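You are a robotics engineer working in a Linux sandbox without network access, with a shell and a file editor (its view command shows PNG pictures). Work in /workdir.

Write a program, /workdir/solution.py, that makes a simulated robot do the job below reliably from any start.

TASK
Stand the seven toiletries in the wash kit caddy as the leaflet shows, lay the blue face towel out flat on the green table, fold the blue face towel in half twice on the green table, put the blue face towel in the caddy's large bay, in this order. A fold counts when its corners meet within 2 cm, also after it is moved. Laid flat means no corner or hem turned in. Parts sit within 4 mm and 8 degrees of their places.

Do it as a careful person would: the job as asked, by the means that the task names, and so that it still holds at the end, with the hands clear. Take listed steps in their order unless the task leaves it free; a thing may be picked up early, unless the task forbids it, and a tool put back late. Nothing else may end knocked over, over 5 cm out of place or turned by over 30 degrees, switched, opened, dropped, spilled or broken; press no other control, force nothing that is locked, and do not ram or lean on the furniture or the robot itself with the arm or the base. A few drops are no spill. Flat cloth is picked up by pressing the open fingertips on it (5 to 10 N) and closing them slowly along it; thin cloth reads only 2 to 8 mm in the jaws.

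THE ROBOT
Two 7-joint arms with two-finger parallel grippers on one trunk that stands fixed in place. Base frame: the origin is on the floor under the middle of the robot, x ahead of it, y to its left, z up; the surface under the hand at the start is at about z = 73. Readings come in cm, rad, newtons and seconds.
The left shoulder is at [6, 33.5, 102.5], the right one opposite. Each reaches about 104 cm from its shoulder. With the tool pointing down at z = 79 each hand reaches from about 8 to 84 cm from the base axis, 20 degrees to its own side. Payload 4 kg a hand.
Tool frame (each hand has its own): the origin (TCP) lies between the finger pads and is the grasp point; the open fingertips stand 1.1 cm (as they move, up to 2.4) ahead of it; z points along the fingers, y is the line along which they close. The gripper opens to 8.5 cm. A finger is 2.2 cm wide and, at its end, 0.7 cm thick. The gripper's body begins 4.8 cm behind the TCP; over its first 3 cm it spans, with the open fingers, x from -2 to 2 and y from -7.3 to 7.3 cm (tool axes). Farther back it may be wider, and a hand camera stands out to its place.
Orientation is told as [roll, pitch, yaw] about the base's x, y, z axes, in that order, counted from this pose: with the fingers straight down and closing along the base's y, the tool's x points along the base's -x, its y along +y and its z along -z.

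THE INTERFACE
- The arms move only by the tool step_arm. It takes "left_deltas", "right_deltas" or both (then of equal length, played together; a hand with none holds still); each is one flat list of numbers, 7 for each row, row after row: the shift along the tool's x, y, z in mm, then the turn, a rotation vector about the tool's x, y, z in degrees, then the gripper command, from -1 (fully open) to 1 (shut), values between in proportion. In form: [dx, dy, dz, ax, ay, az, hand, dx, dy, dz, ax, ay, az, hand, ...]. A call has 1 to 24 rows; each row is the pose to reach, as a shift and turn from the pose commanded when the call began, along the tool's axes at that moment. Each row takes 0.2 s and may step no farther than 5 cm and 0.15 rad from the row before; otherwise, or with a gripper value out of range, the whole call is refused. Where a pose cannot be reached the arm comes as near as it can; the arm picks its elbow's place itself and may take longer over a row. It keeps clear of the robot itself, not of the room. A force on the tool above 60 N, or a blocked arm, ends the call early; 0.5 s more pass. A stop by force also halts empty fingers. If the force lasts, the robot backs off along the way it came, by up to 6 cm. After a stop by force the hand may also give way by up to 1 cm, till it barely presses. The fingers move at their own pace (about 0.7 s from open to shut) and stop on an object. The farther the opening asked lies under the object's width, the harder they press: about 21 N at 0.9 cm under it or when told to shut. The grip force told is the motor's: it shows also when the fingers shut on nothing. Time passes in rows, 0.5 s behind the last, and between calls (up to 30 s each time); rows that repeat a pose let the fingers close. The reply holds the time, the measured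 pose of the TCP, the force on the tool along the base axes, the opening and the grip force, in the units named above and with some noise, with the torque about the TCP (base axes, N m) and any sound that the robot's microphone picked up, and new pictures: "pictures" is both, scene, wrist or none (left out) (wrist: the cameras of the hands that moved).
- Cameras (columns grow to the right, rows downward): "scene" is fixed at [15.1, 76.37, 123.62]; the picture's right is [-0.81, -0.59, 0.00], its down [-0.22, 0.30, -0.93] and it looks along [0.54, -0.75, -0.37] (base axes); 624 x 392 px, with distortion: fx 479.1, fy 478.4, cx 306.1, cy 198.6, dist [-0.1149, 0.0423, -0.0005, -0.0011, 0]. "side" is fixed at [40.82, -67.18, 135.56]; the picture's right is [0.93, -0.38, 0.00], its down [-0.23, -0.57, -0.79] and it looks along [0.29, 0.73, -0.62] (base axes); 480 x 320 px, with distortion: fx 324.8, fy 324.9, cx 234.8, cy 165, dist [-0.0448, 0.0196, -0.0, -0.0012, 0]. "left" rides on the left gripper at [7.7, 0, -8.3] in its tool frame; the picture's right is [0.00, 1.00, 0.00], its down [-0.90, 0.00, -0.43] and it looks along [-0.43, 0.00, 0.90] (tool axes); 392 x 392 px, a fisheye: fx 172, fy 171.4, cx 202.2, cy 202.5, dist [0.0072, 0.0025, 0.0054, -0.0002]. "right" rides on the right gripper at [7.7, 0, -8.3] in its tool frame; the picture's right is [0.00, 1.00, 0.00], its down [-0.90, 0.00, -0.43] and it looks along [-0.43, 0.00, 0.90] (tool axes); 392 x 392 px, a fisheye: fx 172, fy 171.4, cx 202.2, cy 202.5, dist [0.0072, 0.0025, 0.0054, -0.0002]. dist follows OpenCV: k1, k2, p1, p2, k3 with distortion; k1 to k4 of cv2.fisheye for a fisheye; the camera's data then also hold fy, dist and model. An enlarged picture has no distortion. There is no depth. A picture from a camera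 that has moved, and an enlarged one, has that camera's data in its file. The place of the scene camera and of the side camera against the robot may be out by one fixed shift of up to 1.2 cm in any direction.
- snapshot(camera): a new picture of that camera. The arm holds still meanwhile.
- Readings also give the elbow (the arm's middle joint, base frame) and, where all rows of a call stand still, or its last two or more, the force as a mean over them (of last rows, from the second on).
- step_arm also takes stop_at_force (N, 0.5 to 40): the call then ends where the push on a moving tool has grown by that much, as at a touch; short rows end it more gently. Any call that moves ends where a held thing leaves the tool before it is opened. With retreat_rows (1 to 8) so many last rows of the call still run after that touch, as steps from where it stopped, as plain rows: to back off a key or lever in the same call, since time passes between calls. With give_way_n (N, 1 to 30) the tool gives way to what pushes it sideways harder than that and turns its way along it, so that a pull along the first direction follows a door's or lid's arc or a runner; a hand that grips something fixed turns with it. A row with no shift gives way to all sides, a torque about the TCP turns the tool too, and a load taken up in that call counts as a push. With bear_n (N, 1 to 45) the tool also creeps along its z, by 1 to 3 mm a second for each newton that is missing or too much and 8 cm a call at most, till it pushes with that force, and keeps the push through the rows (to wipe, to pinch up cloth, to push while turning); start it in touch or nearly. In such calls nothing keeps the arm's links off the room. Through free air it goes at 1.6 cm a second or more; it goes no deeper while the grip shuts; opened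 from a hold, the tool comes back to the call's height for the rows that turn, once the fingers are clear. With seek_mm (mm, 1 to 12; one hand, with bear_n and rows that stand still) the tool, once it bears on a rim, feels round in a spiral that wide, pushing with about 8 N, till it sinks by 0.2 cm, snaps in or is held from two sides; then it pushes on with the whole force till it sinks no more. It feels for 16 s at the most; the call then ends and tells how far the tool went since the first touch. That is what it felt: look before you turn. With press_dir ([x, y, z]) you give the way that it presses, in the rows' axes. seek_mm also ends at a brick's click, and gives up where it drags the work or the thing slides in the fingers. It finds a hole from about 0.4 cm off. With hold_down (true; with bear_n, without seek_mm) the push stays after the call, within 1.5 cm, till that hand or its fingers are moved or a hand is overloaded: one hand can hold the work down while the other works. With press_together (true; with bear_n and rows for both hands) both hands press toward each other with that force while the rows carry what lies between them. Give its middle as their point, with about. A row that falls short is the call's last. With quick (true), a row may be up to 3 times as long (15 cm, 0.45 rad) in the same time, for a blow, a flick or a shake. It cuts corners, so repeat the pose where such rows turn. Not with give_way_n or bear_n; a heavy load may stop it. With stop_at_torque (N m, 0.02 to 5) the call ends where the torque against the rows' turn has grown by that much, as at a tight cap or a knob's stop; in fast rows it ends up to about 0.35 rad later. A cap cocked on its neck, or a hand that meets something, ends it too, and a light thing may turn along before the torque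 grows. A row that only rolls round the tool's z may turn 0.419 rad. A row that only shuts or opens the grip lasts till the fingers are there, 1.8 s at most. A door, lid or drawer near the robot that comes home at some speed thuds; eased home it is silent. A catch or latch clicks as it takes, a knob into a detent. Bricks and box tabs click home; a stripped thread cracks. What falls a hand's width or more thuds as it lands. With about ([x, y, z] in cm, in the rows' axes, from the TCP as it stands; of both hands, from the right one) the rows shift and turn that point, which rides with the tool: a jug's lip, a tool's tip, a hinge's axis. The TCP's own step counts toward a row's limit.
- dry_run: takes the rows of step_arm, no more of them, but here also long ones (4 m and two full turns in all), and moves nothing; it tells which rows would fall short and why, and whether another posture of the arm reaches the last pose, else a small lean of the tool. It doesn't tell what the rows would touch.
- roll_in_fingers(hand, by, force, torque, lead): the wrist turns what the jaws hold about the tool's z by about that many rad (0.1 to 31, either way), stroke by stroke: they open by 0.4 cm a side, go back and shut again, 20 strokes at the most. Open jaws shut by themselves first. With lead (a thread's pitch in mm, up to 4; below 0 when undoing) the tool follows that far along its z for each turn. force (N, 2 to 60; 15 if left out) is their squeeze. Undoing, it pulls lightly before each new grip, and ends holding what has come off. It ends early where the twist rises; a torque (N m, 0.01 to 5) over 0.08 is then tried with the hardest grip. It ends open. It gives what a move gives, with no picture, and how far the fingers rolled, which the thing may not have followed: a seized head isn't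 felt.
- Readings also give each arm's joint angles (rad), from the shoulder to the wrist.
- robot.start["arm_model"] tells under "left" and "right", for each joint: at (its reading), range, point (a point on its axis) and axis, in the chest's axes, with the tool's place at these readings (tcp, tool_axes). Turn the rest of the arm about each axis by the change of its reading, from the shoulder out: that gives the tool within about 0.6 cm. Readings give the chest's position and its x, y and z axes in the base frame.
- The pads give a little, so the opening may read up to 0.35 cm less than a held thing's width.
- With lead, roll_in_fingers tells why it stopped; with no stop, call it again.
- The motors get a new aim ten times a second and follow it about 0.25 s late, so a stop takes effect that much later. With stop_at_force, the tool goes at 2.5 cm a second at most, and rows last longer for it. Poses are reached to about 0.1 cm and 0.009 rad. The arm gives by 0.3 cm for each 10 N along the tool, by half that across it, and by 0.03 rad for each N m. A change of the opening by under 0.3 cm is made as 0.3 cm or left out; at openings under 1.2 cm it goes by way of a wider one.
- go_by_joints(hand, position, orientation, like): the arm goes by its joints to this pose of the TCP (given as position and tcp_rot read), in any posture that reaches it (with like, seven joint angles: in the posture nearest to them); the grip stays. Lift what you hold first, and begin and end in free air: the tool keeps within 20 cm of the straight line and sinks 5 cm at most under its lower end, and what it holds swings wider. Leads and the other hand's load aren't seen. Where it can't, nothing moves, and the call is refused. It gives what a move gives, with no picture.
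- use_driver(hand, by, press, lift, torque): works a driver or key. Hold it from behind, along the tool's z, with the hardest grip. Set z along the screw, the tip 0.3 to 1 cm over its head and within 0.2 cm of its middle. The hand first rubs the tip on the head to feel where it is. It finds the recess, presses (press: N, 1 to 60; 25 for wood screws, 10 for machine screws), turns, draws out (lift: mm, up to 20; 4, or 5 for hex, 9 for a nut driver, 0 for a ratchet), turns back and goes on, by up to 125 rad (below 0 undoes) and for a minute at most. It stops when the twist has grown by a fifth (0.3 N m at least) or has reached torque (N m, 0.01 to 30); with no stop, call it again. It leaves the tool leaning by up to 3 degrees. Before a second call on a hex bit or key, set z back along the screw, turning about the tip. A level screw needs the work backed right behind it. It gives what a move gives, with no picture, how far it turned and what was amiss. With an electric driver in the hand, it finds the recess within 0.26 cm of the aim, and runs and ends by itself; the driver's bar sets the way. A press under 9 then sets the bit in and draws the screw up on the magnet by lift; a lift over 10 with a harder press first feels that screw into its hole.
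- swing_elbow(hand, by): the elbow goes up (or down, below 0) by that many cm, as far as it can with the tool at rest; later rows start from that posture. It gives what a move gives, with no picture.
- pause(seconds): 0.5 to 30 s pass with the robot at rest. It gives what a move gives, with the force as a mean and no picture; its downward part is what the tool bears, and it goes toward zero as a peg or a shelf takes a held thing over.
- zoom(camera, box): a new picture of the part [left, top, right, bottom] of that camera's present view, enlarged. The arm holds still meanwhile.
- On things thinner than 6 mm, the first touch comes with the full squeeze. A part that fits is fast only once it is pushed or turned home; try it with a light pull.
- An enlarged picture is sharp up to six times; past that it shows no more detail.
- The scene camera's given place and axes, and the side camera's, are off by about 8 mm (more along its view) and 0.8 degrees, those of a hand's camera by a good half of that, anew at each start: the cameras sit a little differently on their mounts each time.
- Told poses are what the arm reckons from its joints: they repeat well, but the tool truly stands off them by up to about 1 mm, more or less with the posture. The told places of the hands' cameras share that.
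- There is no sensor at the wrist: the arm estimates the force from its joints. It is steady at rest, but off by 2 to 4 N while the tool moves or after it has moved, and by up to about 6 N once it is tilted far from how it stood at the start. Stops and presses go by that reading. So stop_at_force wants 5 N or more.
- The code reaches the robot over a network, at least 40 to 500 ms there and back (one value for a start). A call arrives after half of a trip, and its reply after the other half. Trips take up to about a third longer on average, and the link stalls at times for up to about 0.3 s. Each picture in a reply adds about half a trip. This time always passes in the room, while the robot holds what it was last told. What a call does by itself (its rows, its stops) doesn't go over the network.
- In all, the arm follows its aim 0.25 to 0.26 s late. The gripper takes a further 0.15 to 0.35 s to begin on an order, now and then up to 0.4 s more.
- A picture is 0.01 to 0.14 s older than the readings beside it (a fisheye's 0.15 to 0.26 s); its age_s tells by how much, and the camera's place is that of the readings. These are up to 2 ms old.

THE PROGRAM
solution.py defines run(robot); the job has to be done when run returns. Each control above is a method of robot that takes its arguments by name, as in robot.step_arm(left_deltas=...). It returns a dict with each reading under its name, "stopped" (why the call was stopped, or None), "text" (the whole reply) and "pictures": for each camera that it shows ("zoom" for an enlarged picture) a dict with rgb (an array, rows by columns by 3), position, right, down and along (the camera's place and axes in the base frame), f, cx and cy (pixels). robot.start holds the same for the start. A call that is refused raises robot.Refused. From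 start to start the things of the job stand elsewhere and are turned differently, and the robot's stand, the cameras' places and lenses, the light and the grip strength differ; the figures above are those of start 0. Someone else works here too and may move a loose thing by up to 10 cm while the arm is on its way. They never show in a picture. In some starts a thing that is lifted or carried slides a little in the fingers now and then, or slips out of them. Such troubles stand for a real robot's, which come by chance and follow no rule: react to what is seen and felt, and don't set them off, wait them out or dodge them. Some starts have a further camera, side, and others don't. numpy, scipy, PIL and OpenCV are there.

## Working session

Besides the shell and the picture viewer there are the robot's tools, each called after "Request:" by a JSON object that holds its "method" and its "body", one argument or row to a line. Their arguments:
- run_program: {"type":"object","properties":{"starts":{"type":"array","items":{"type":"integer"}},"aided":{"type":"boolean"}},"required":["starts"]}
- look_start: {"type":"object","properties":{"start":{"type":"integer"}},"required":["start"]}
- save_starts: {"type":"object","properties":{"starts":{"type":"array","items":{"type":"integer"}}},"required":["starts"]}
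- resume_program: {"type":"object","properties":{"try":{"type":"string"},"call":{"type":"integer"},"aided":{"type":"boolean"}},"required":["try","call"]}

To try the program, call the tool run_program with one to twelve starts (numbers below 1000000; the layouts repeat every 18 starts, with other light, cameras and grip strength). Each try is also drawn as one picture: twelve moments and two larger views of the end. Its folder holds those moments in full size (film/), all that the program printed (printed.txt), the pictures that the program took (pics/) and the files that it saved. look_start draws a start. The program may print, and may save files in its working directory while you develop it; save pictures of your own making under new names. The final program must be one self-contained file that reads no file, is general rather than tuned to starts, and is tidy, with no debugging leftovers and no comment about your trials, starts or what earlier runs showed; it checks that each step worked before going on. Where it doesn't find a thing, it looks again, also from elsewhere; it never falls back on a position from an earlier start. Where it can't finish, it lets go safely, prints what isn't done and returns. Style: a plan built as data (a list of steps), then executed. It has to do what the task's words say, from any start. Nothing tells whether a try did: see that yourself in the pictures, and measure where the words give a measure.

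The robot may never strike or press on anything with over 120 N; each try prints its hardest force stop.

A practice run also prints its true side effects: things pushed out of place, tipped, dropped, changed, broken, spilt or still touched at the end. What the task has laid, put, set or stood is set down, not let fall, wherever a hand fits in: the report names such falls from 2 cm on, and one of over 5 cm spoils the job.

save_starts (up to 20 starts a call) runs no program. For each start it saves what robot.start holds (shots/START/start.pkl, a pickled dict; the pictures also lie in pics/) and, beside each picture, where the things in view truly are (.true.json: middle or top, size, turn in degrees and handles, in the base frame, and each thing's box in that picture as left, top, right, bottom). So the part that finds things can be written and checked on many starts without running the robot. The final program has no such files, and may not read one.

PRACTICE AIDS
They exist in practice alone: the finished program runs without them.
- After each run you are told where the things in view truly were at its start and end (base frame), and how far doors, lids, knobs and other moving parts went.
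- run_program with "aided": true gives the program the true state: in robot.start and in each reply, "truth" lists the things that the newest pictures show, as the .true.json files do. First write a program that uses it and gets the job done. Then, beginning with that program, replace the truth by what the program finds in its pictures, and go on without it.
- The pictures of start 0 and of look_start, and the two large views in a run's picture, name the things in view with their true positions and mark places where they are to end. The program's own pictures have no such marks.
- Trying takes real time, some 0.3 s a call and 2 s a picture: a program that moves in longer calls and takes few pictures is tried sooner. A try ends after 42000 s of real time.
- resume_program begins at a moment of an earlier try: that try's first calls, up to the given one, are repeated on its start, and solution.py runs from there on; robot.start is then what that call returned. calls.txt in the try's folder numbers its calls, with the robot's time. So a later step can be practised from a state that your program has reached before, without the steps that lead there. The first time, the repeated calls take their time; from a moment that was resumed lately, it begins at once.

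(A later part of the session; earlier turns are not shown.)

```bash
cd /workdir; cat dev/p1_core.py dev/p2_edges.py
```

```text
"""Stand seven toiletries in the wash kit caddy, then lay out, fold and stow the face towel.

Lengths are in cm and angles in rad, in the base frame. A pose is [x, y, z, lean x, lean y, yaw]:
the tool points down, is turned by yaw, and is then leaned by the rotation vector (lean x, lean y).
"""
import cv2
import numpy as np
from scipy.optimize import least_squares
from scipy.spatial.transform import Rotation

HANDS = ("left", "right")
SIDE = {"left": 1.0, "right": -1.0}
DOWN = np.diag([-1.0, 1.0, -1.0])
UP = np.array([0.0, 0.0, 1.0])
OPEN = 8.5
WRIST_BEHIND_TCP = 31.0
WRIST_REACH = (26.6, 70.5)
ROW_TURN = 0.13


class Trouble(Exception):
    """A step did not work."""


# ---------------------------------------------------------------- geometry

def unit(v):
    v = np.asarray(v, float)
    return v / (np.linalg.norm(v) + 1e-12)


def heading(angle):
    return np.array([np.cos(angle), np.sin(angle)])


def angle_of(v):
    return float(np.arctan2(v[1], v[0]))


def left_of(v):
    return np.array([-v[1], v[0]])


def wrapped(angle, period=2 * np.pi):
    return (angle + period / 2) % period - period / 2


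def turned(vector):
    return Rotation.from_rotvec(vector).as_matrix()


def make_pose(xy, z, yaw=0.0, lean=(0.0, 0.0)):
    return np.array([xy[0], xy[1], z, lean[0], lean[1], yaw], float)


def lean_toward(direction, angle):
    """The lean that swings the fingertips toward a level direction."""
    return -left_of(direction) * angle


def axes_of(pose):
    return turned([pose[3], pose[4], 0.0]) @ turned([0.0, 0.0, pose[5]]) @ DOWN


def pose_of(position, axes, near_yaw):
    back = -axes[:, 2]
    hinge = np.cross(UP, back)
    lean = unit(hinge) * np.arctan2(np.linalg.norm(hinge), back[2])
    flat = turned(-lean) @ axes @ DOWN
    yaw = near_yaw + wrapped(np.arctan2(flat[1, 0], flat[0, 0]) - near_yaw)
    return np.array([*position, lean[0], lean[1], yaw])


def shifted(pose, shift):
    pose = np.array(pose, float)
    pose[:len(shift)] += shift
    return pose


def raised(pose, by):
    return shifted(pose, [0.0, 0.0, by])


def tip_length(opening):
    """How far the fingertips stand ahead of the TCP."""
    return float(np.interp(opening, [0, 2, 4, 5, 6, 8.5], [2.42, 2.42, 2.27, 2.12, 1.9, 1.1]))


def tips_at(pose, opening=0.0):
    """The TCP pose that puts the fingertips where the given pose is."""
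    return shifted(pose, -axes_of(pose)[:, 2] * tip_length(opening))


def tips_of(pose, opening=0.0):
    return shifted(pose, axes_of(pose)[:, 2] * tip_length(opening))


# ---------------------------------------------------------------- cameras

class View:
    """One picture with its camera; `error` is the mount's shift and turn in camera axes."""

    def __init__(self, picture, error=np.zeros(6)):
        self.picture = picture
        self.rgb = picture.get("rgb")
        axes = np.column_stack([picture["right"], picture["down"], picture["along"]])
        self.place = np.asarray(picture["position"], float) + axes @ error[:3]
        self.axes = axes @ turned(error[3:])
        self.focal = np.array([picture["f"], picture.get("fy", picture["f"])])
        self.middle = np.array([picture["cx"], picture["cy"]])

    def project(self, points):
        local = (np.asarray(points, float) - self.place) @ self.axes
        model, k = self.picture.get("model"), self.picture.get("dist")
        if model == "fisheye":
            radius = np.hypot(local[..., 0], local[..., 1]) + 1e-9
            angle = np.arctan2(radius, local[..., 2])
            scale = angle * np.polyval([k[3], k[2], k[1], k[0], 1.0], angle ** 2) / radius
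        else:
            scale = 1.0 / np.maximum(local[..., 2], 1e-3)
            if model == "radial":
                square = np.minimum((local[..., :2] ** 2).sum(-1) * scale ** 2, 2.0)
                scale = scale * (1 + k[0] * square + k[1] * square ** 2)
        return local[..., :2] * scale[..., None] * self.focal + self.middle

    def shows(self, pixels, margin=1.0):
        size = np.array(self.rgb.shape[1::-1])
        return ((pixels >= margin) & (pixels <= size - 1 - margin)).all(-1)

    def hides(self, bodies, points):
        """Which points lie behind one of the bodies, each given by points round it."""
        mask = np.zeros(self.rgb.shape[:2], np.uint8)
        for body in bodies:
            body = body[(body - self.place) @ self.axes[:, 2] > 1.0]
            if len(body):
                cv2.fillConvexPoly(mask, cv2.convexHull(np.int32(self.project(body))), 1)
        return self.sample(self.project(points), cv2.dilate(mask, np.ones((7, 7)))) > 0

    def sample(self, pixels, image=None):
        """Interpolated values of the picture, or of an image made from it."""
        image = self.rgb if image is None else image
        flat = np.clip(pixels, -9, 9999).astype(np.float32).reshape(-1, 2)
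        count = len(flat)
        flat = np.resize(flat, (-(-count // 2048), 2048, 2))
        values = cv2.remap(image.astype(np.float32), flat, None, cv2.INTER_LINEAR,
                           borderMode=cv2.BORDER_REPLICATE)
        return values.reshape(-1, *image.shape[2:])[:count].reshape(pixels.shape[:-1] + image.shape[2:])


# ---------------------------------------------------------------- the robot

class Arm:
    """The kinematic model of one arm, and what is known of its state."""

    def __init__(self, hand, start):
        model = start["arm_model"][hand]
        chest, origin = np.array(start["chest axes"]).T, np.array(start["chest position"])
        self.hand, self.side = hand, SIDE[hand]
        self.home = np.array(model["at"])
        self.limits = np.array(model["range"])
        self.points = np.array(model["point"]) @ chest.T + origin
        self.hinges = np.array(model["axis"]) @ chest.T
        self.tcp = chest @ model["tcp"] + origin
        self.tool = chest @ np.array(model["tool_axes"]).T
        self.shoulder = self.points[1]
        self.pose = np.zeros(6)
        self.read(start)
        self.asked = self.opening if self.opening > 8.0 else 0.0

    def read(self, reply):
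        name = self.hand + "_"
        self.joints = np.array(reply[name + "joint angles"])
        self.opening = reply[name + "grip_width"]
        self.force = np.array(reply[name + "contact_force"])
        self.axes = Rotation.from_euler("xyz", reply[name + "tcp_rot"]).as_matrix() @ DOWN
        position = reply[name + "position"]
        self.pose = pose_of(position, self.axes,
                            self.bearing(position) + self.side * (np.pi - self.joints[6]))

    def bearing(self, place):
        return angle_of(np.asarray(place[:2]) - self.shoulder[:2])

    def last_joint(self, pose):
        """About where the wrist's last joint stands at a pose."""
        return np.pi - self.side * (pose[5] - self.bearing(pose))

    def unwound(self, pose, near=None, slack=0.3):
        """The same pose with the full turn of yaw that the wrist can take."""
        near = self.pose[5] if near is None else near
        options = [shifted(pose, [0, 0, 0, 0, 0, 2 * np.pi * k]) for k in range(-3, 4)]
        return min((p for p in options if abs(self.last_joint(p)) <= np.pi + slack),
                   key=lambda p: abs(p[5] - near))

    def stretch(self, pose):
        """How far the wrist would have to go out beyond its reach (above 0) or in (below 0)."""
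        distance = np.linalg.norm(pose[:3] - WRIST_BEHIND_TCP * axes_of(pose)[:, 2] - self.shoulder)
        return distance - np.clip(distance, *WRIST_REACH)

    def in_reach(self, pose, level=False):
        """The pose, leaned as little as the reach needs; level keeps both fingertips equally high."""
        direction = heading(self.bearing(pose)) * np.sign(self.stretch(pose))
        if level:
            direction = heading(pose[5]) * np.sign(heading(pose[5]) @ direction)
        for angle in np.arange(0.0, 0.8, 0.03):
            leaned = shifted(pose, [0, 0, 0, *lean_toward(direction, angle)])
            if self.stretch(leaned) == 0:
                break
        return leaned

    def forward(self, joints):
        """The joints' places, the TCP and the tool's axes at the given joint angles."""
        axes, origin, places = np.eye(3), np.zeros(3), []
        turns = Rotation.from_rotvec(self.hinges * (joints - self.home)[:, None]).as_matrix()
        for turn, point in zip(turns, self.points):
            places.append(axes @ point + origin)
            origin = origin + axes @ (point - turn @ point)
            axes = axes @ turn
        return np.array(places), axes @ self.tcp + origin, axes @ self.tool

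    def posture(self, pose):
        """Joint angles for a pose, with the elbow high and a little outward."""
        axes, bearing = axes_of(pose), self.bearing(pose)
        outward = np.append(left_of(heading(bearing)) * self.side, 0.0)

        def misfit(joints):
            places, tcp, tool = self.forward(joints)
            return np.r_[tcp - pose[:3], 30 * Rotation.from_matrix(tool.T @ axes).as_rotvec(),
                         0.01 * ((places[3] - self.shoulder) @ outward - 4.0),
                         0.5 * max(0.0, abs(joints[6]) - 2.5)]

        guess = np.array([-self.side * bearing, 0.7, 0.0, 1.3, 0.0, 1.1,
                          np.clip(self.last_joint(pose), -2.6, 2.6)])
        low, high = self.limits[:, 0] + 0.05, self.limits[:, 1] - 0.05
        return least_squares(misfit, np.clip(guess, low, high), bounds=(low, high), max_nfev=40).x


class Body:
    """Moves the arms and takes pictures."""

    def __init__(self, robot):
        self.robot = robot
        self.arms = {hand: Arm(hand, robot.start) for hand in HANDS}
        self.camera_error = {hand: np.zeros(6) for hand in HANDS}
        self.lens, self.mount, self.at_rest = {}, {}, True
        for hand, arm in self.arms.items():
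            picture = robot.start["pictures"][hand]
            view = View(picture)
            self.lens[hand] = picture
            self.mount[hand] = (arm.axes.T @ (view.place - arm.pose[:3]), arm.axes.T @ view.axes)

    def read(self, reply):
        for arm in self.arms.values():
            arm.read(reply)
        self.at_rest = False
        return reply

    def rest(self):
        if not self.at_rest:
            self.read(self.robot.pause(seconds=0.5))
            self.at_rest = True

    def play(self, rows, **options):
        """Plays rows (pose and opening) for one or both hands; returns why it stopped, or None."""
        count, done = len(next(iter(rows.values()))), 0
        while done < count:
            take = min(24, count - done)
            while take > 1 and any(abs(path[done + take - 1][5] - self.arms[hand].pose[5]) > 2.8
                                   for hand, path in rows.items()):
                take -= 1
            deltas = {}
            for hand, path in rows.items():
                arm, numbers = self.arms[hand], []
                for row in path[done:done + take]:
                    numbers += [*(10 * arm.axes.T @ (row[:3] - arm.pose[:3])),
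                                *Rotation.from_matrix(arm.axes.T @ axes_of(row)).as_rotvec(degrees=True),
                                np.clip(1 - 2 * row[6] / OPEN, -1, 1)]
                deltas[hand + "_deltas"] = [float(number) for number in numbers]
            try:
                stopped = self.read(self.robot.step_arm(**deltas, **options))["stopped"]
            except self.robot.Refused as refusal:
                return f"refused: {refusal}"
            done += take
            for hand, path in rows.items():
                self.arms[hand].asked = path[done - 1][6]
            if stopped:
                return stopped
        return None

    def follow(self, legs, opening=None, step=4.0, rows=1, **options):
        """Straight legs through each hand's poses, at most `step` a row and at least `rows` a leg."""
        legs = {hand: np.atleast_2d(poses) for hand, poses in legs.items()}
        here = {hand: np.append(self.arms[hand].pose, self.arms[hand].asked) for hand in legs}
        paths = {hand: [] for hand in legs}
        for index in range(len(next(iter(legs.values())))):
            there = {hand: np.append(poses[index], here[hand][6] if opening is None else opening)
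                     for hand, poses in legs.items()}
            ways = [there[hand] - here[hand] for hand in legs]
            count = int(np.ceil(max(rows, *(np.linalg.norm(way[:3]) / step for way in ways),
                                    *(np.linalg.norm(way[3:6]) / ROW_TURN for way in ways))))
            for hand in legs:
                paths[hand] += list(np.linspace(here[hand], there[hand], count + 1)[1:])
            here = there
        return self.play(paths, **options)

    def miss(self, hand, pose):
        """How far a hand is from a pose, with a turn counted at a hand's length."""
        arm = self.arms[hand]
        turn = Rotation.from_matrix(arm.axes.T @ axes_of(pose)).magnitude()
        return float(np.linalg.norm(arm.pose[:3] - pose[:3]) + 10 * turn)

    def move(self, legs, opening=None, step=4.0, rows=1, within=1.0):
        """Like follow, but the hands have to arrive."""
        stopped = self.follow(legs, opening, step, rows)
        ends = {hand: np.atleast_2d(poses)[-1] for hand, poses in legs.items()}
        if not stopped and max(self.miss(hand, end) for hand, end in ends.items()) > within:
            stopped = self.follow(ends, opening, step=min(step, 2.0))
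        if stopped or max(self.miss(hand, end) for hand, end in ends.items()) > within:
            raise Trouble(stopped or "a hand did not reach its place")

    def grip(self, hands, opening, rows=1):
        return self.follow({hand: self.arms[hand].pose for hand in hands}, opening, rows=rows)

    def swing(self, hand, pose):
        """Goes by the joints, through free air, and ends in a roomy posture."""
        arm = self.arms[hand]
        orientation = Rotation.from_matrix(axes_of(pose) @ DOWN).as_euler("xyz")
        try:
            self.read(self.robot.go_by_joints(
                hand=hand, position=[float(v) for v in pose[:3]],
                orientation=[float(v) for v in orientation], like=[float(v) for v in arm.posture(pose)]))
        except self.robot.Refused:
            pass
        if self.miss(hand, pose) > 0.5 or abs(arm.pose[5] - pose[5]) > 1.0:
            self.move({hand: pose})

    def camera(self, hand, pose=None):
        """The hand's camera, at the present or another pose, without a picture."""
        pose = self.arms[hand].pose if pose is None else pose
        offset, axes = self.mount[hand]
        right, down, along = (axes_of(pose) @ axes).T
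        return View(dict(self.lens[hand], position=pose[:3] + axes_of(pose) @ offset,
                         right=right, down=down, along=along), self.camera_error[hand])

    def camera_over(self, hand, place, yaw, lean=(0.0, 0.0)):
        """The pose that puts the hand's camera at a place."""
        pose = make_pose(place, place[2], yaw, lean)
        return shifted(pose, -axes_of(pose) @ self.mount[hand][0])

    def look(self, hand, points):
        """An enlarged picture from the hand's camera that holds the given points."""
        self.rest()
        camera = self.camera(hand)
        pixels = camera.project(np.reshape(points, (-1, 3)))
        size = np.array(camera.rgb.shape[1::-1])
        low, high = np.clip(pixels.min(0), 30, size - 70), np.clip(pixels.max(0), 70, size - 30)
        middle, half = (low + high) / 2, np.maximum((high - low) / 2, 20)
        box = np.r_[np.maximum(middle - half, 0), np.minimum(middle + half, size)]
        reply = self.robot.zoom(camera=hand, box=[int(round(v)) for v in box])
        return View(reply["pictures"]["zoom"], self.camera_error[hand])


def block(middle, half):
    """The eight corners of an upright box."""
    signs = np.array([[x, y, z] for x in (-1, 1) for y in (-1, 1) for z in (-1, 1)])
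    return np.asarray(middle, float) + signs * np.asarray(half, float)


# ---------------------------------------------------------------- fitting outlines to pictures

def ring(middle, radius, count=32):
    """Points on a level circle, and the directions along it (counterclockwise)."""
    outward = heading(np.linspace(0, 2 * np.pi, count, endpoint=False)).T
    flat = np.zeros((count, 1))
    return np.stack([middle + np.hstack([radius * outward, flat]), np.hstack([left_of(outward.T).T, flat])], 1)


def stroke(start, end, count=8, spare=0.25):
    """Points on a straight edge, and the direction along it."""
    start, end = np.asarray(start, float), np.asarray(end, float)
    along = unit(end - start)
    points = np.linspace(start + spare * along, end - spare * along, count)
    return np.stack([points, np.tile(along, (count, 1))], 1)


def rectangle(middle, size, count=8, spare=0.25):
    corners = middle + np.array([[1, -1, 0], [1, 1, 0], [-1, 1, 0], [-1, -1, 0]]) * [size[0] / 2, size[1] / 2, 0]
    return np.vstack([stroke(corners[k - 1], corners[k], count, spare) for k in range(4)])


def reverse(outline):
    return outline * [[1.0], [-1.0]]


def placed(outline, origin, axes):
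    return outline @ axes.T + [origin, np.zeros(3)]


class Trace:
    """Where a picture shows an outline: the first clear step of colour, coming from its left side."""

    def __init__(self, view, outline, reach):
        points = outline[:, 0]
        pixels = view.project(points)
        along = view.project(points + 0.01 * outline[:, 1]) - pixels
        self.across = -left_of(-along.T).T / np.linalg.norm(along, axis=1, keepdims=True)
        self.scale = np.abs((points - view.place) @ view.axes[:, 2]) / view.focal[0]
        span = int(np.clip(reach / np.median(self.scale), 2, 60)) + 3
        steps = np.arange(-span, span + 1)
        lines = pixels[:, None] + steps[:, None] * self.across[:, None]
        beside = left_of(self.across.T).T[:, None]
        colours = np.mean([view.sample(lines + k * beside) for k in (-2, -1, 0, 1, 2)], 0)
        change = np.linalg.norm(colours[:, 2:] - colours[:, :-2], axis=2)
        before = np.cumsum(np.maximum(change - 8, 0), 1)
        merit = np.minimum(change, 40 + 0.1 * change)[:, 2:-1] - 0.5 * before[:, :-3]
        rows, best = np.arange(len(points)), merit.argmax(1) + 2
        for _ in range(2):
            best = np.clip(best + (change[rows, best + 1] > change[rows, best]), 1, change.shape[1] - 2)
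        low, peak, high = (change[rows, best + k] for k in (-1, 0, 1))
        offset = steps[best + 1] + np.clip(0.5 * (high - low) / np.maximum(2 * peak - low - high, 1e-6), -1, 1)
        self.pixels = pixels + offset[:, None] * self.across
        self.inside = view.shows(lines[:, 0]) & view.shows(lines[:, -1])
        self.found = self.inside & (peak > 12)

    def misses(self, view, outline):
        """How far each point of the outline lies from the traced edge."""
        return ((view.project(outline[:, 0]) - self.pixels) * self.across).sum(1) * self.scale * self.found


def fit_outlines(scene, guess, reaches, spread=None):
    """Tunes the numbers for which scene(numbers) gives pairs of a view and an outline.

    Returns the numbers and the share of the outlines that then lies on an edge.
    """
    numbers = guess = np.array(guess, float)
    weight = 0.0 if spread is None else 0.02 / np.asarray(spread)
    for reach in reaches:
        traces = [Trace(view, outline, reach) for view, outline in scene(numbers)]

        def misses(values):
            return np.concatenate([trace.misses(*pair) for trace, pair in zip(traces, scene(values))])

        numbers = least_squares(lambda values: np.r_[misses(values), (values - guess) * weight], numbers,
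                                loss="cauchy", f_scale=max(0.02, reach / 5), max_nfev=25).x
    found = np.concatenate([trace.found for trace in traces])
    inside = np.concatenate([trace.inside for trace in traces])
    near = np.abs(misses(numbers)) < np.maximum(0.06, np.concatenate([trace.scale for trace in traces]))
    return numbers, float((found & near).sum() / max(inside.sum(), 0.5 * len(inside)))


def sharpness(view, outline, placings):
    """Rates many placings of an outline's points by the steps of colour across it."""
    along = view.project(outline[:, 0] + 0.01 * outline[:, 1]) - view.project(outline[:, 0])
    x, y = left_of(along.T) / np.linalg.norm(along, axis=1)
    down, right = np.gradient(cv2.GaussianBlur(np.sqrt(np.float32(view.rgb)), (0, 0), 1.5), axis=(0, 1))
    tensor = np.dstack([(right * right).sum(2), (right * down).sum(2), (down * down).sum(2)])
    steps = (view.sample(view.project(placings), tensor) * np.column_stack([x * x, 2 * x * y, y * y])).sum(-1)
    return (1 - 0.35 / (np.sqrt(np.abs(steps)) + 0.35)).mean(-1)


def lattice(steps, counts):
    """All combinations of up to so many steps either way."""
    rows = (step * np.arange(-count, count + 1) for step, count in zip(steps, counts))
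    return np.stack(np.meshgrid(*rows), -1).reshape(-1, len(steps))
```

```bash
cd /workdir; cat dev/p3_things.py
```

```text
# ---------------------------------------------------------------- the things of the job

TABLE = 73.0
FLOOR = TABLE + 0.4
RIM = TABLE + 2.4
CAP = 1.4
CADDY_SIZE = (28.2, 19.8)
BAY_MIDDLE, BAY_SIZE = (4.8, 0.0), (17.4, 18.6)
TABLE_GREEN = np.array([0.76, 1.0, 0.89])
COLOURS = {  # hue, how far it may differ, least saturation
    "green": (140, 22, 0.45), "pink": (322, 22, 0.18), "blue": (217, 11, 0.55), "orange": (32, 16, 0.45),
    "purple": (260, 24, 0.25), "red": (2, 16, 0.42), "towel": (200, 14, 0.38), "table": (152, 26, 0.1)}


class Toiletry:
    """A bottle or a box. Its own axes: x along its width, z up from the middle of its foot."""

    def __init__(self, name, colour, size, socket):
        self.name, self.colour, self.size, self.socket = name, colour, np.array(size), socket
        self.height = size[2]
        self.round = name.endswith("bottle")
        self.top_colour = "white" if self.round else colour
        self.foot, self.axes = None, np.eye(3)
        self.likely, self.stowed = [], False

    def section(self, z, scale=1.0, play=0.0):
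        if self.round:
            return ring([0.0, 0.0, z], scale * self.size[0] / 2 + play)
        return rectangle([0.0, 0.0, z], scale * self.size[:2] + 2 * play)

    def top(self):
        return self.section(self.height, 0.745) if self.round else self.section(self.height, play=-0.02)

    def outline(self, eye):
        """Its clear edges, seen from a point above and beside it, in its own axes."""
        def facing(section):
            return ((eye - section[:, 0]) * np.cross(section[:, 1], UP)).sum(1) > 0

        base, front = self.section(0.03), facing(self.section(0.0))
        edges = [self.top(), base[front], base[front]]
        if self.round:
            edges.append(self.section(self.height - CAP, 0.75)[front])
        for index in np.flatnonzero(front != np.roll(front, 1)):
            low = (base[index - 1, 0] + base[index, 0]) / 2
            if not self.round:
                low[:2] = np.sign(low[:2]) * self.size[:2] / 2
            edges.append(stroke(low, low + UP * (self.height - 3.0), 12))
        return np.vstack(edges)

    def face(self, eye):
        """Points all over the side that is turned toward a point, in its own axes."""
        across, z = (grid.ravel() for grid in np.meshgrid(np.linspace(-1, 1, 17), np.arange(0.25, self.height - 0.3, 0.1)))
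        if self.round:
            radius = self.size[0] / 2 * np.interp(self.height - z, [CAP, CAP + 0.5, CAP + 1.3], [0.74, 0.88, 1.0])
            return np.vstack([radius * heading(angle_of(eye) + 0.85 * across), z]).T
        front = np.eye(2)[np.abs(eye[:2]).argmax()] * np.sign(eye[:2])
        return np.column_stack([(front + 0.8 * np.outer(across, left_of(front))) * self.size[:2] / 2, z])

    def hull(self):
        """Points all round it, where it now is."""
        rounds = [self.section(z)[:, 0] for z in np.linspace(0.0, self.height, 7)]
        if not self.round:
            rounds.append(block([0, 0, self.height / 2], self.size / 2))
        return np.vstack(rounds) @ self.axes.T + self.foot

    def stand(self, xy, yaw=0.0, z=TABLE):
        self.foot, self.axes = np.array([xy[0], xy[1], z]), turned([0.0, 0.0, yaw])


def leaflet():
    """The toiletries in the leaflet's order, each with its socket in the caddy's axes."""
    return [Toiletry("shampoo bottle", "green", (2.8, 2.8, 8.8), (-6.9, 6.6)),
            Toiletry("cologne bottle", "pink", (2.8, 2.8, 8.8), (-6.9, 2.1)),
            Toiletry("mouthwash bottle", "blue", (3.3, 3.3, 7.8), (-6.9, -2.4)),
            Toiletry("lotion bottle", "orange", (2.4, 2.4, 8.0), (-6.9, -6.8)),
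            Toiletry("soap box", "purple", (5.0, 2.2, 7.2), (-12.1, 5.6)),
            Toiletry("talc box", "white", (3.8, 2.2, 7.6), (-12.1, -6.0)),
            Toiletry("toothpaste box", "red", (3.0, 2.4, 10.5), (-12.1, -0.6))]


class Caddy:
    """Its own axes: x from the sockets toward the large bay, the origin in its middle."""

    def __init__(self, toiletries):
        self.toiletries = toiletries
        self.place = np.zeros(3)

    def at(self, spot, z=RIM):
        return np.append(self.place[:2] + turned([0, 0, self.place[2]])[:2, :2] @ spot, z)

    def own(self, points):
        return (np.asarray(points)[..., :2] - self.place[:2]) @ turned([0, 0, self.place[2]])[:2, :2]

    def covers(self, points, margin=0.0):
        return (np.abs(self.own(points)) < np.array(CADDY_SIZE) / 2 + margin).all(-1)

    def sockets(self, toiletries):
        return [reverse(placed(thing.section(0.0, play=0.09), [*thing.socket, 0.0], turned([0, 0, np.pi / 2])))
                for thing in toiletries]

    def edges(self):
        """The rims of the empty sockets and of the deck round them."""
        near, far, half = -CADDY_SIZE[0] / 2, BAY_MIDDLE[0] - BAY_SIZE[0] / 2, CADDY_SIZE[1] / 2
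        deck = rectangle([(near + far) / 2, 0.0, 0.0], (far - near, 2 * half), 16, 1.0)
        return np.vstack([deck, *self.sockets(thing for thing in self.toiletries if not thing.stowed)])

    def laid(self, outline, place=None):
        x, y, yaw = self.place if place is None else place
        return placed(outline, [x, y, RIM], turned([0.0, 0.0, yaw]))

    def stencil(self, yaw, cell):
        """How the caddy looks from above: light, with darker sockets, on a dark ground."""
        half = int(19 / cell)
        image = np.zeros((2 * half + 1,) * 2, np.float32)
        shapes = [(rectangle([0, 0, 0], CADDY_SIZE, spare=0.0), 1.0),
                  *((socket, 0.0) for socket in self.sockets(self.toiletries))]
        for outline, value in shapes:
            cells = self.laid(outline, (0.0, 0.0, yaw))[:, 0, 1::-1] / cell + half
            cv2.fillPoly(image, [np.int32(np.round(cells * 16))], value, shift=4)
        return image


class Chart:
    """A level grid of places, rows along x and columns along y."""

    def __init__(self, low, high, cell):
        self.low, self.cell = np.array(low, float), cell
        self.xy = np.dstack(np.meshgrid(*(np.arange(a, b, cell) for a, b in zip(low, high)), indexing="ij"))

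    def at(self, z):
        return np.dstack([self.xy, np.full(self.xy.shape[:2], z)])

    def paint(self, view, z, image=None):
        """What a view shows on this grid at a height, and where it shows anything."""
        points = self.at(z)
        pixels, local = view.project(points), (points - view.place) @ view.axes
        above_fingers = local[..., 1] < 0.16 * local[..., 2]
        return view.sample(pixels, image), view.shows(pixels) & above_fingers

    def blurred(self, image, radius):
        return cv2.GaussianBlur(np.float32(image), (0, 0), radius / self.cell)

    def peaks(self, scores, count, apart):
        scores = scores.copy()
        for _ in range(count):
            index = np.unravel_index(scores.argmax(), scores.shape)
            yield self.xy[index], float(scores[index])
            scores[np.linalg.norm(self.xy - self.xy[index], axis=2) < apart] = -np.inf


class Palette:
    """Tells colours apart, with the camera's cast taken out by the green of the table."""

    def __init__(self, table_colour=TABLE_GREEN):
        self.gain = np.float32(TABLE_GREEN * table_colour[1] / table_colour)

    def match(self, view, colour):
        """An image that tells, from 0 to 1, where the view has that colour."""
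        rgb = cv2.GaussianBlur(np.float32(view.rgb), (0, 0), 0.6) * self.gain / 255
        hue, saturation, value = np.moveaxis(cv2.cvtColor(rgb, cv2.COLOR_RGB2HSV), -1, 0)
        if colour == "white":
            bright = np.clip(1.1 * np.median(value), 0.3, 0.45)
            return np.clip((0.2 - saturation) / 0.06, 0, 1) * np.clip((value - bright) / 0.12, 0, 1)
        middle, width, least = COLOURS[colour]
        return (np.clip(3 - 3 * np.abs(wrapped(hue - middle, 360)) / (1.2 * width), 0, 1)
                * np.clip((saturation - least) / 0.1 + 0.5, 0, 1) * (value > 0.12))


def spot_caddy(caddy, view):
    """The caddy's rough place in a wide picture, and how well it matches."""
    chart = Chart((10, -75), (105, 45), 0.3)
    colours, seen = chart.paint(view, RIM)
    light = colours.min(2)
    light = np.where(seen, light, np.median(light[seen])).astype(np.float32)
    light = chart.blurred(light, 0.2) - 0.8 * chart.blurred(light, 2.5)
    best = (-1.0, None)
    for yaw in np.arange(-np.pi, np.pi, 0.04):
        stencil = caddy.stencil(yaw, chart.cell)
        stencil = chart.blurred(stencil, 0.2) - 0.8 * chart.blurred(stencil, 2.5)
        _, score, _, (column, row) = cv2.minMaxLoc(cv2.matchTemplate(light, stencil, cv2.TM_CCOEFF_NORMED))
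        if score > best[0]:
            best = (score, np.append(chart.xy[row + len(stencil) // 2, column + len(stencil) // 2], yaw))
    return best[1], best[0]


def standing_scores(thing, views, chart, palette):
    """For each place, how much the views look as if the thing stood there."""
    tops, bodies, shadows, counts = [], [], [], []
    radius = 0.37 * thing.size[0] if thing.round else 0.5 * thing.size[1]
    for view in views:
        colour = palette.match(view, thing.colour)
        top, seen = chart.paint(view, TABLE + thing.height, palette.match(view, thing.top_colour))
        tops.append(seen * (chart.blurred(top, 0.6 * radius) - 0.7 * chart.blurred(top, 1.2 * thing.size[0])))
        column = [chart.paint(view, TABLE + z, colour)[0] for z in np.linspace(1, thing.height - 1.5, 4)]
        bodies.append(seen * chart.blurred(np.mean(column, 0), 0.5 * thing.size[1]))
        shadows.append(np.where(seen, top, 1.0))
        counts.append(seen)
    count = np.maximum(np.sum(counts, 0), 1.5)
    common = chart.blurred(np.min(shadows, 0) * np.any(counts, 0), 1.2)
    around = np.max([np.roll(common, np.round(5.5 * heading(angle) / chart.cell).astype(int), (0, 1))
                     for angle in np.arange(0, 2 * np.pi, 0.5)], 0)
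    return np.maximum(np.sum(tops, 0) / count, 0) * np.sqrt(np.sum(bodies, 0) / count) * (1 - 0.85 * around)


def fit_standing(thing, view, palette, xy, z=TABLE, search=2.5):
    """Fits the thing's top near a place. Returns x, y and yaw, or None if it does not stand there."""
    chart = Chart(np.array(xy) - search - 4, np.array(xy) + search + 4, 0.06)
    top_colour = palette.match(view, thing.top_colour)
    colours, lid = (chart.paint(view, z + thing.height, image)[0] for image in (view.rgb, top_colour))
    slope = np.linalg.norm(np.gradient(chart.blurred(colours, 0.06), axis=(0, 1)), axis=(0, 3))
    edges, half = chart.blurred(np.minimum(slope, 8.0) / 8.0, 0.08), int(4 / chart.cell)
    best = (-np.inf, None)
    for yaw in [0.0] if thing.round else np.arange(0, np.pi, 0.06):
        cells = placed(thing.top(), np.zeros(3), turned([0, 0, yaw]))[:, 0, :2] / chart.cell
        size = np.array(lid.shape) - 2 * half

        def mean_at(image, spots):
            corners = np.round(spots).astype(int) + half
            return np.mean([image[a:a + size[0], b:b + size[1]] for a, b in corners], 0)

        scores = mean_at(edges, cells) + mean_at(lid - edges, 0.8 * cells) - 0.3 * mean_at(lid, 1.25 * cells)
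        index = np.unravel_index(scores.argmax(), scores.shape)
        if scores[index] > best[0]:
            best = (scores[index], np.append(chart.xy[index[0] + half, index[1] + half], yaw))
    found, share = fit_outlines(
        lambda p: [(view, placed(thing.top(), [p[0], p[1], z], turned([0, 0, p[2]])))],
        best[1], (0.2, 0.12), spread=(1, 1, 0.01 if thing.round else 1))
    log('fit_standing',thing.name,found,round(share,2))  #DBG
    fits = share > (0.45 if thing.round else 0.6)
    return found if fits and shows_colours(thing, view, palette, [*found[:2], z], found[2]) else None


def shows_colours(thing, view, palette, foot, yaw):
    """Whether the view has the thing's colours where it would stand."""
    def share(points, colour):
        return view.sample(view.project(points @ turned([0, 0, yaw]).T + foot), palette.match(view, colour)).mean()

    body = np.vstack([thing.section(thing.height - depth, 0.93)[:, 0] for depth in (2.7, 4.0)])
    log('colours',round(share(thing.top()[:, 0] * [0.7, 0.7, 1], thing.top_colour),2),round(share(body, thing.colour),2))  #DBG
    return (share(thing.top()[:, 0] * [0.7, 0.7, 1], thing.top_colour) > 0.65
            and (not thing.round or share(body, thing.colour) > 0.06))


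def fit_gripped(thing, view):
    """The foot of a thing that stands between the closed fingers, as the hand's camera sees it."""
    outline = placed(thing.outline((view.place - thing.foot) @ thing.axes), thing.foot, thing.axes)
    shifts = lattice((0.02, 0.02, 0.0), (15, 15, 0))
    scores = sharpness(view, outline, outline[:, 0] + shifts[:, None])
    return thing.foot + shifts[np.argmax(scores - 0.25 * np.linalg.norm(shifts, axis=1))]


def print_of(view, points):
    """The fine pattern, such as lettering, that a view shows at the points; scaled to unit length."""
    scale = np.linalg.norm(points.reshape(-1, 3)[0] - view.place) / view.focal[0]
    image = np.sqrt(np.float32(view.rgb)).mean(2)
    image = cv2.GaussianBlur(image, (0, 0), 0.04 / scale) - cv2.GaussianBlur(image, (0, 0), 0.13 / scale)
    values = np.tanh(view.sample(view.project(points), image) / 0.5)
    return values / np.linalg.norm(values, axis=-1, keepdims=True)
```

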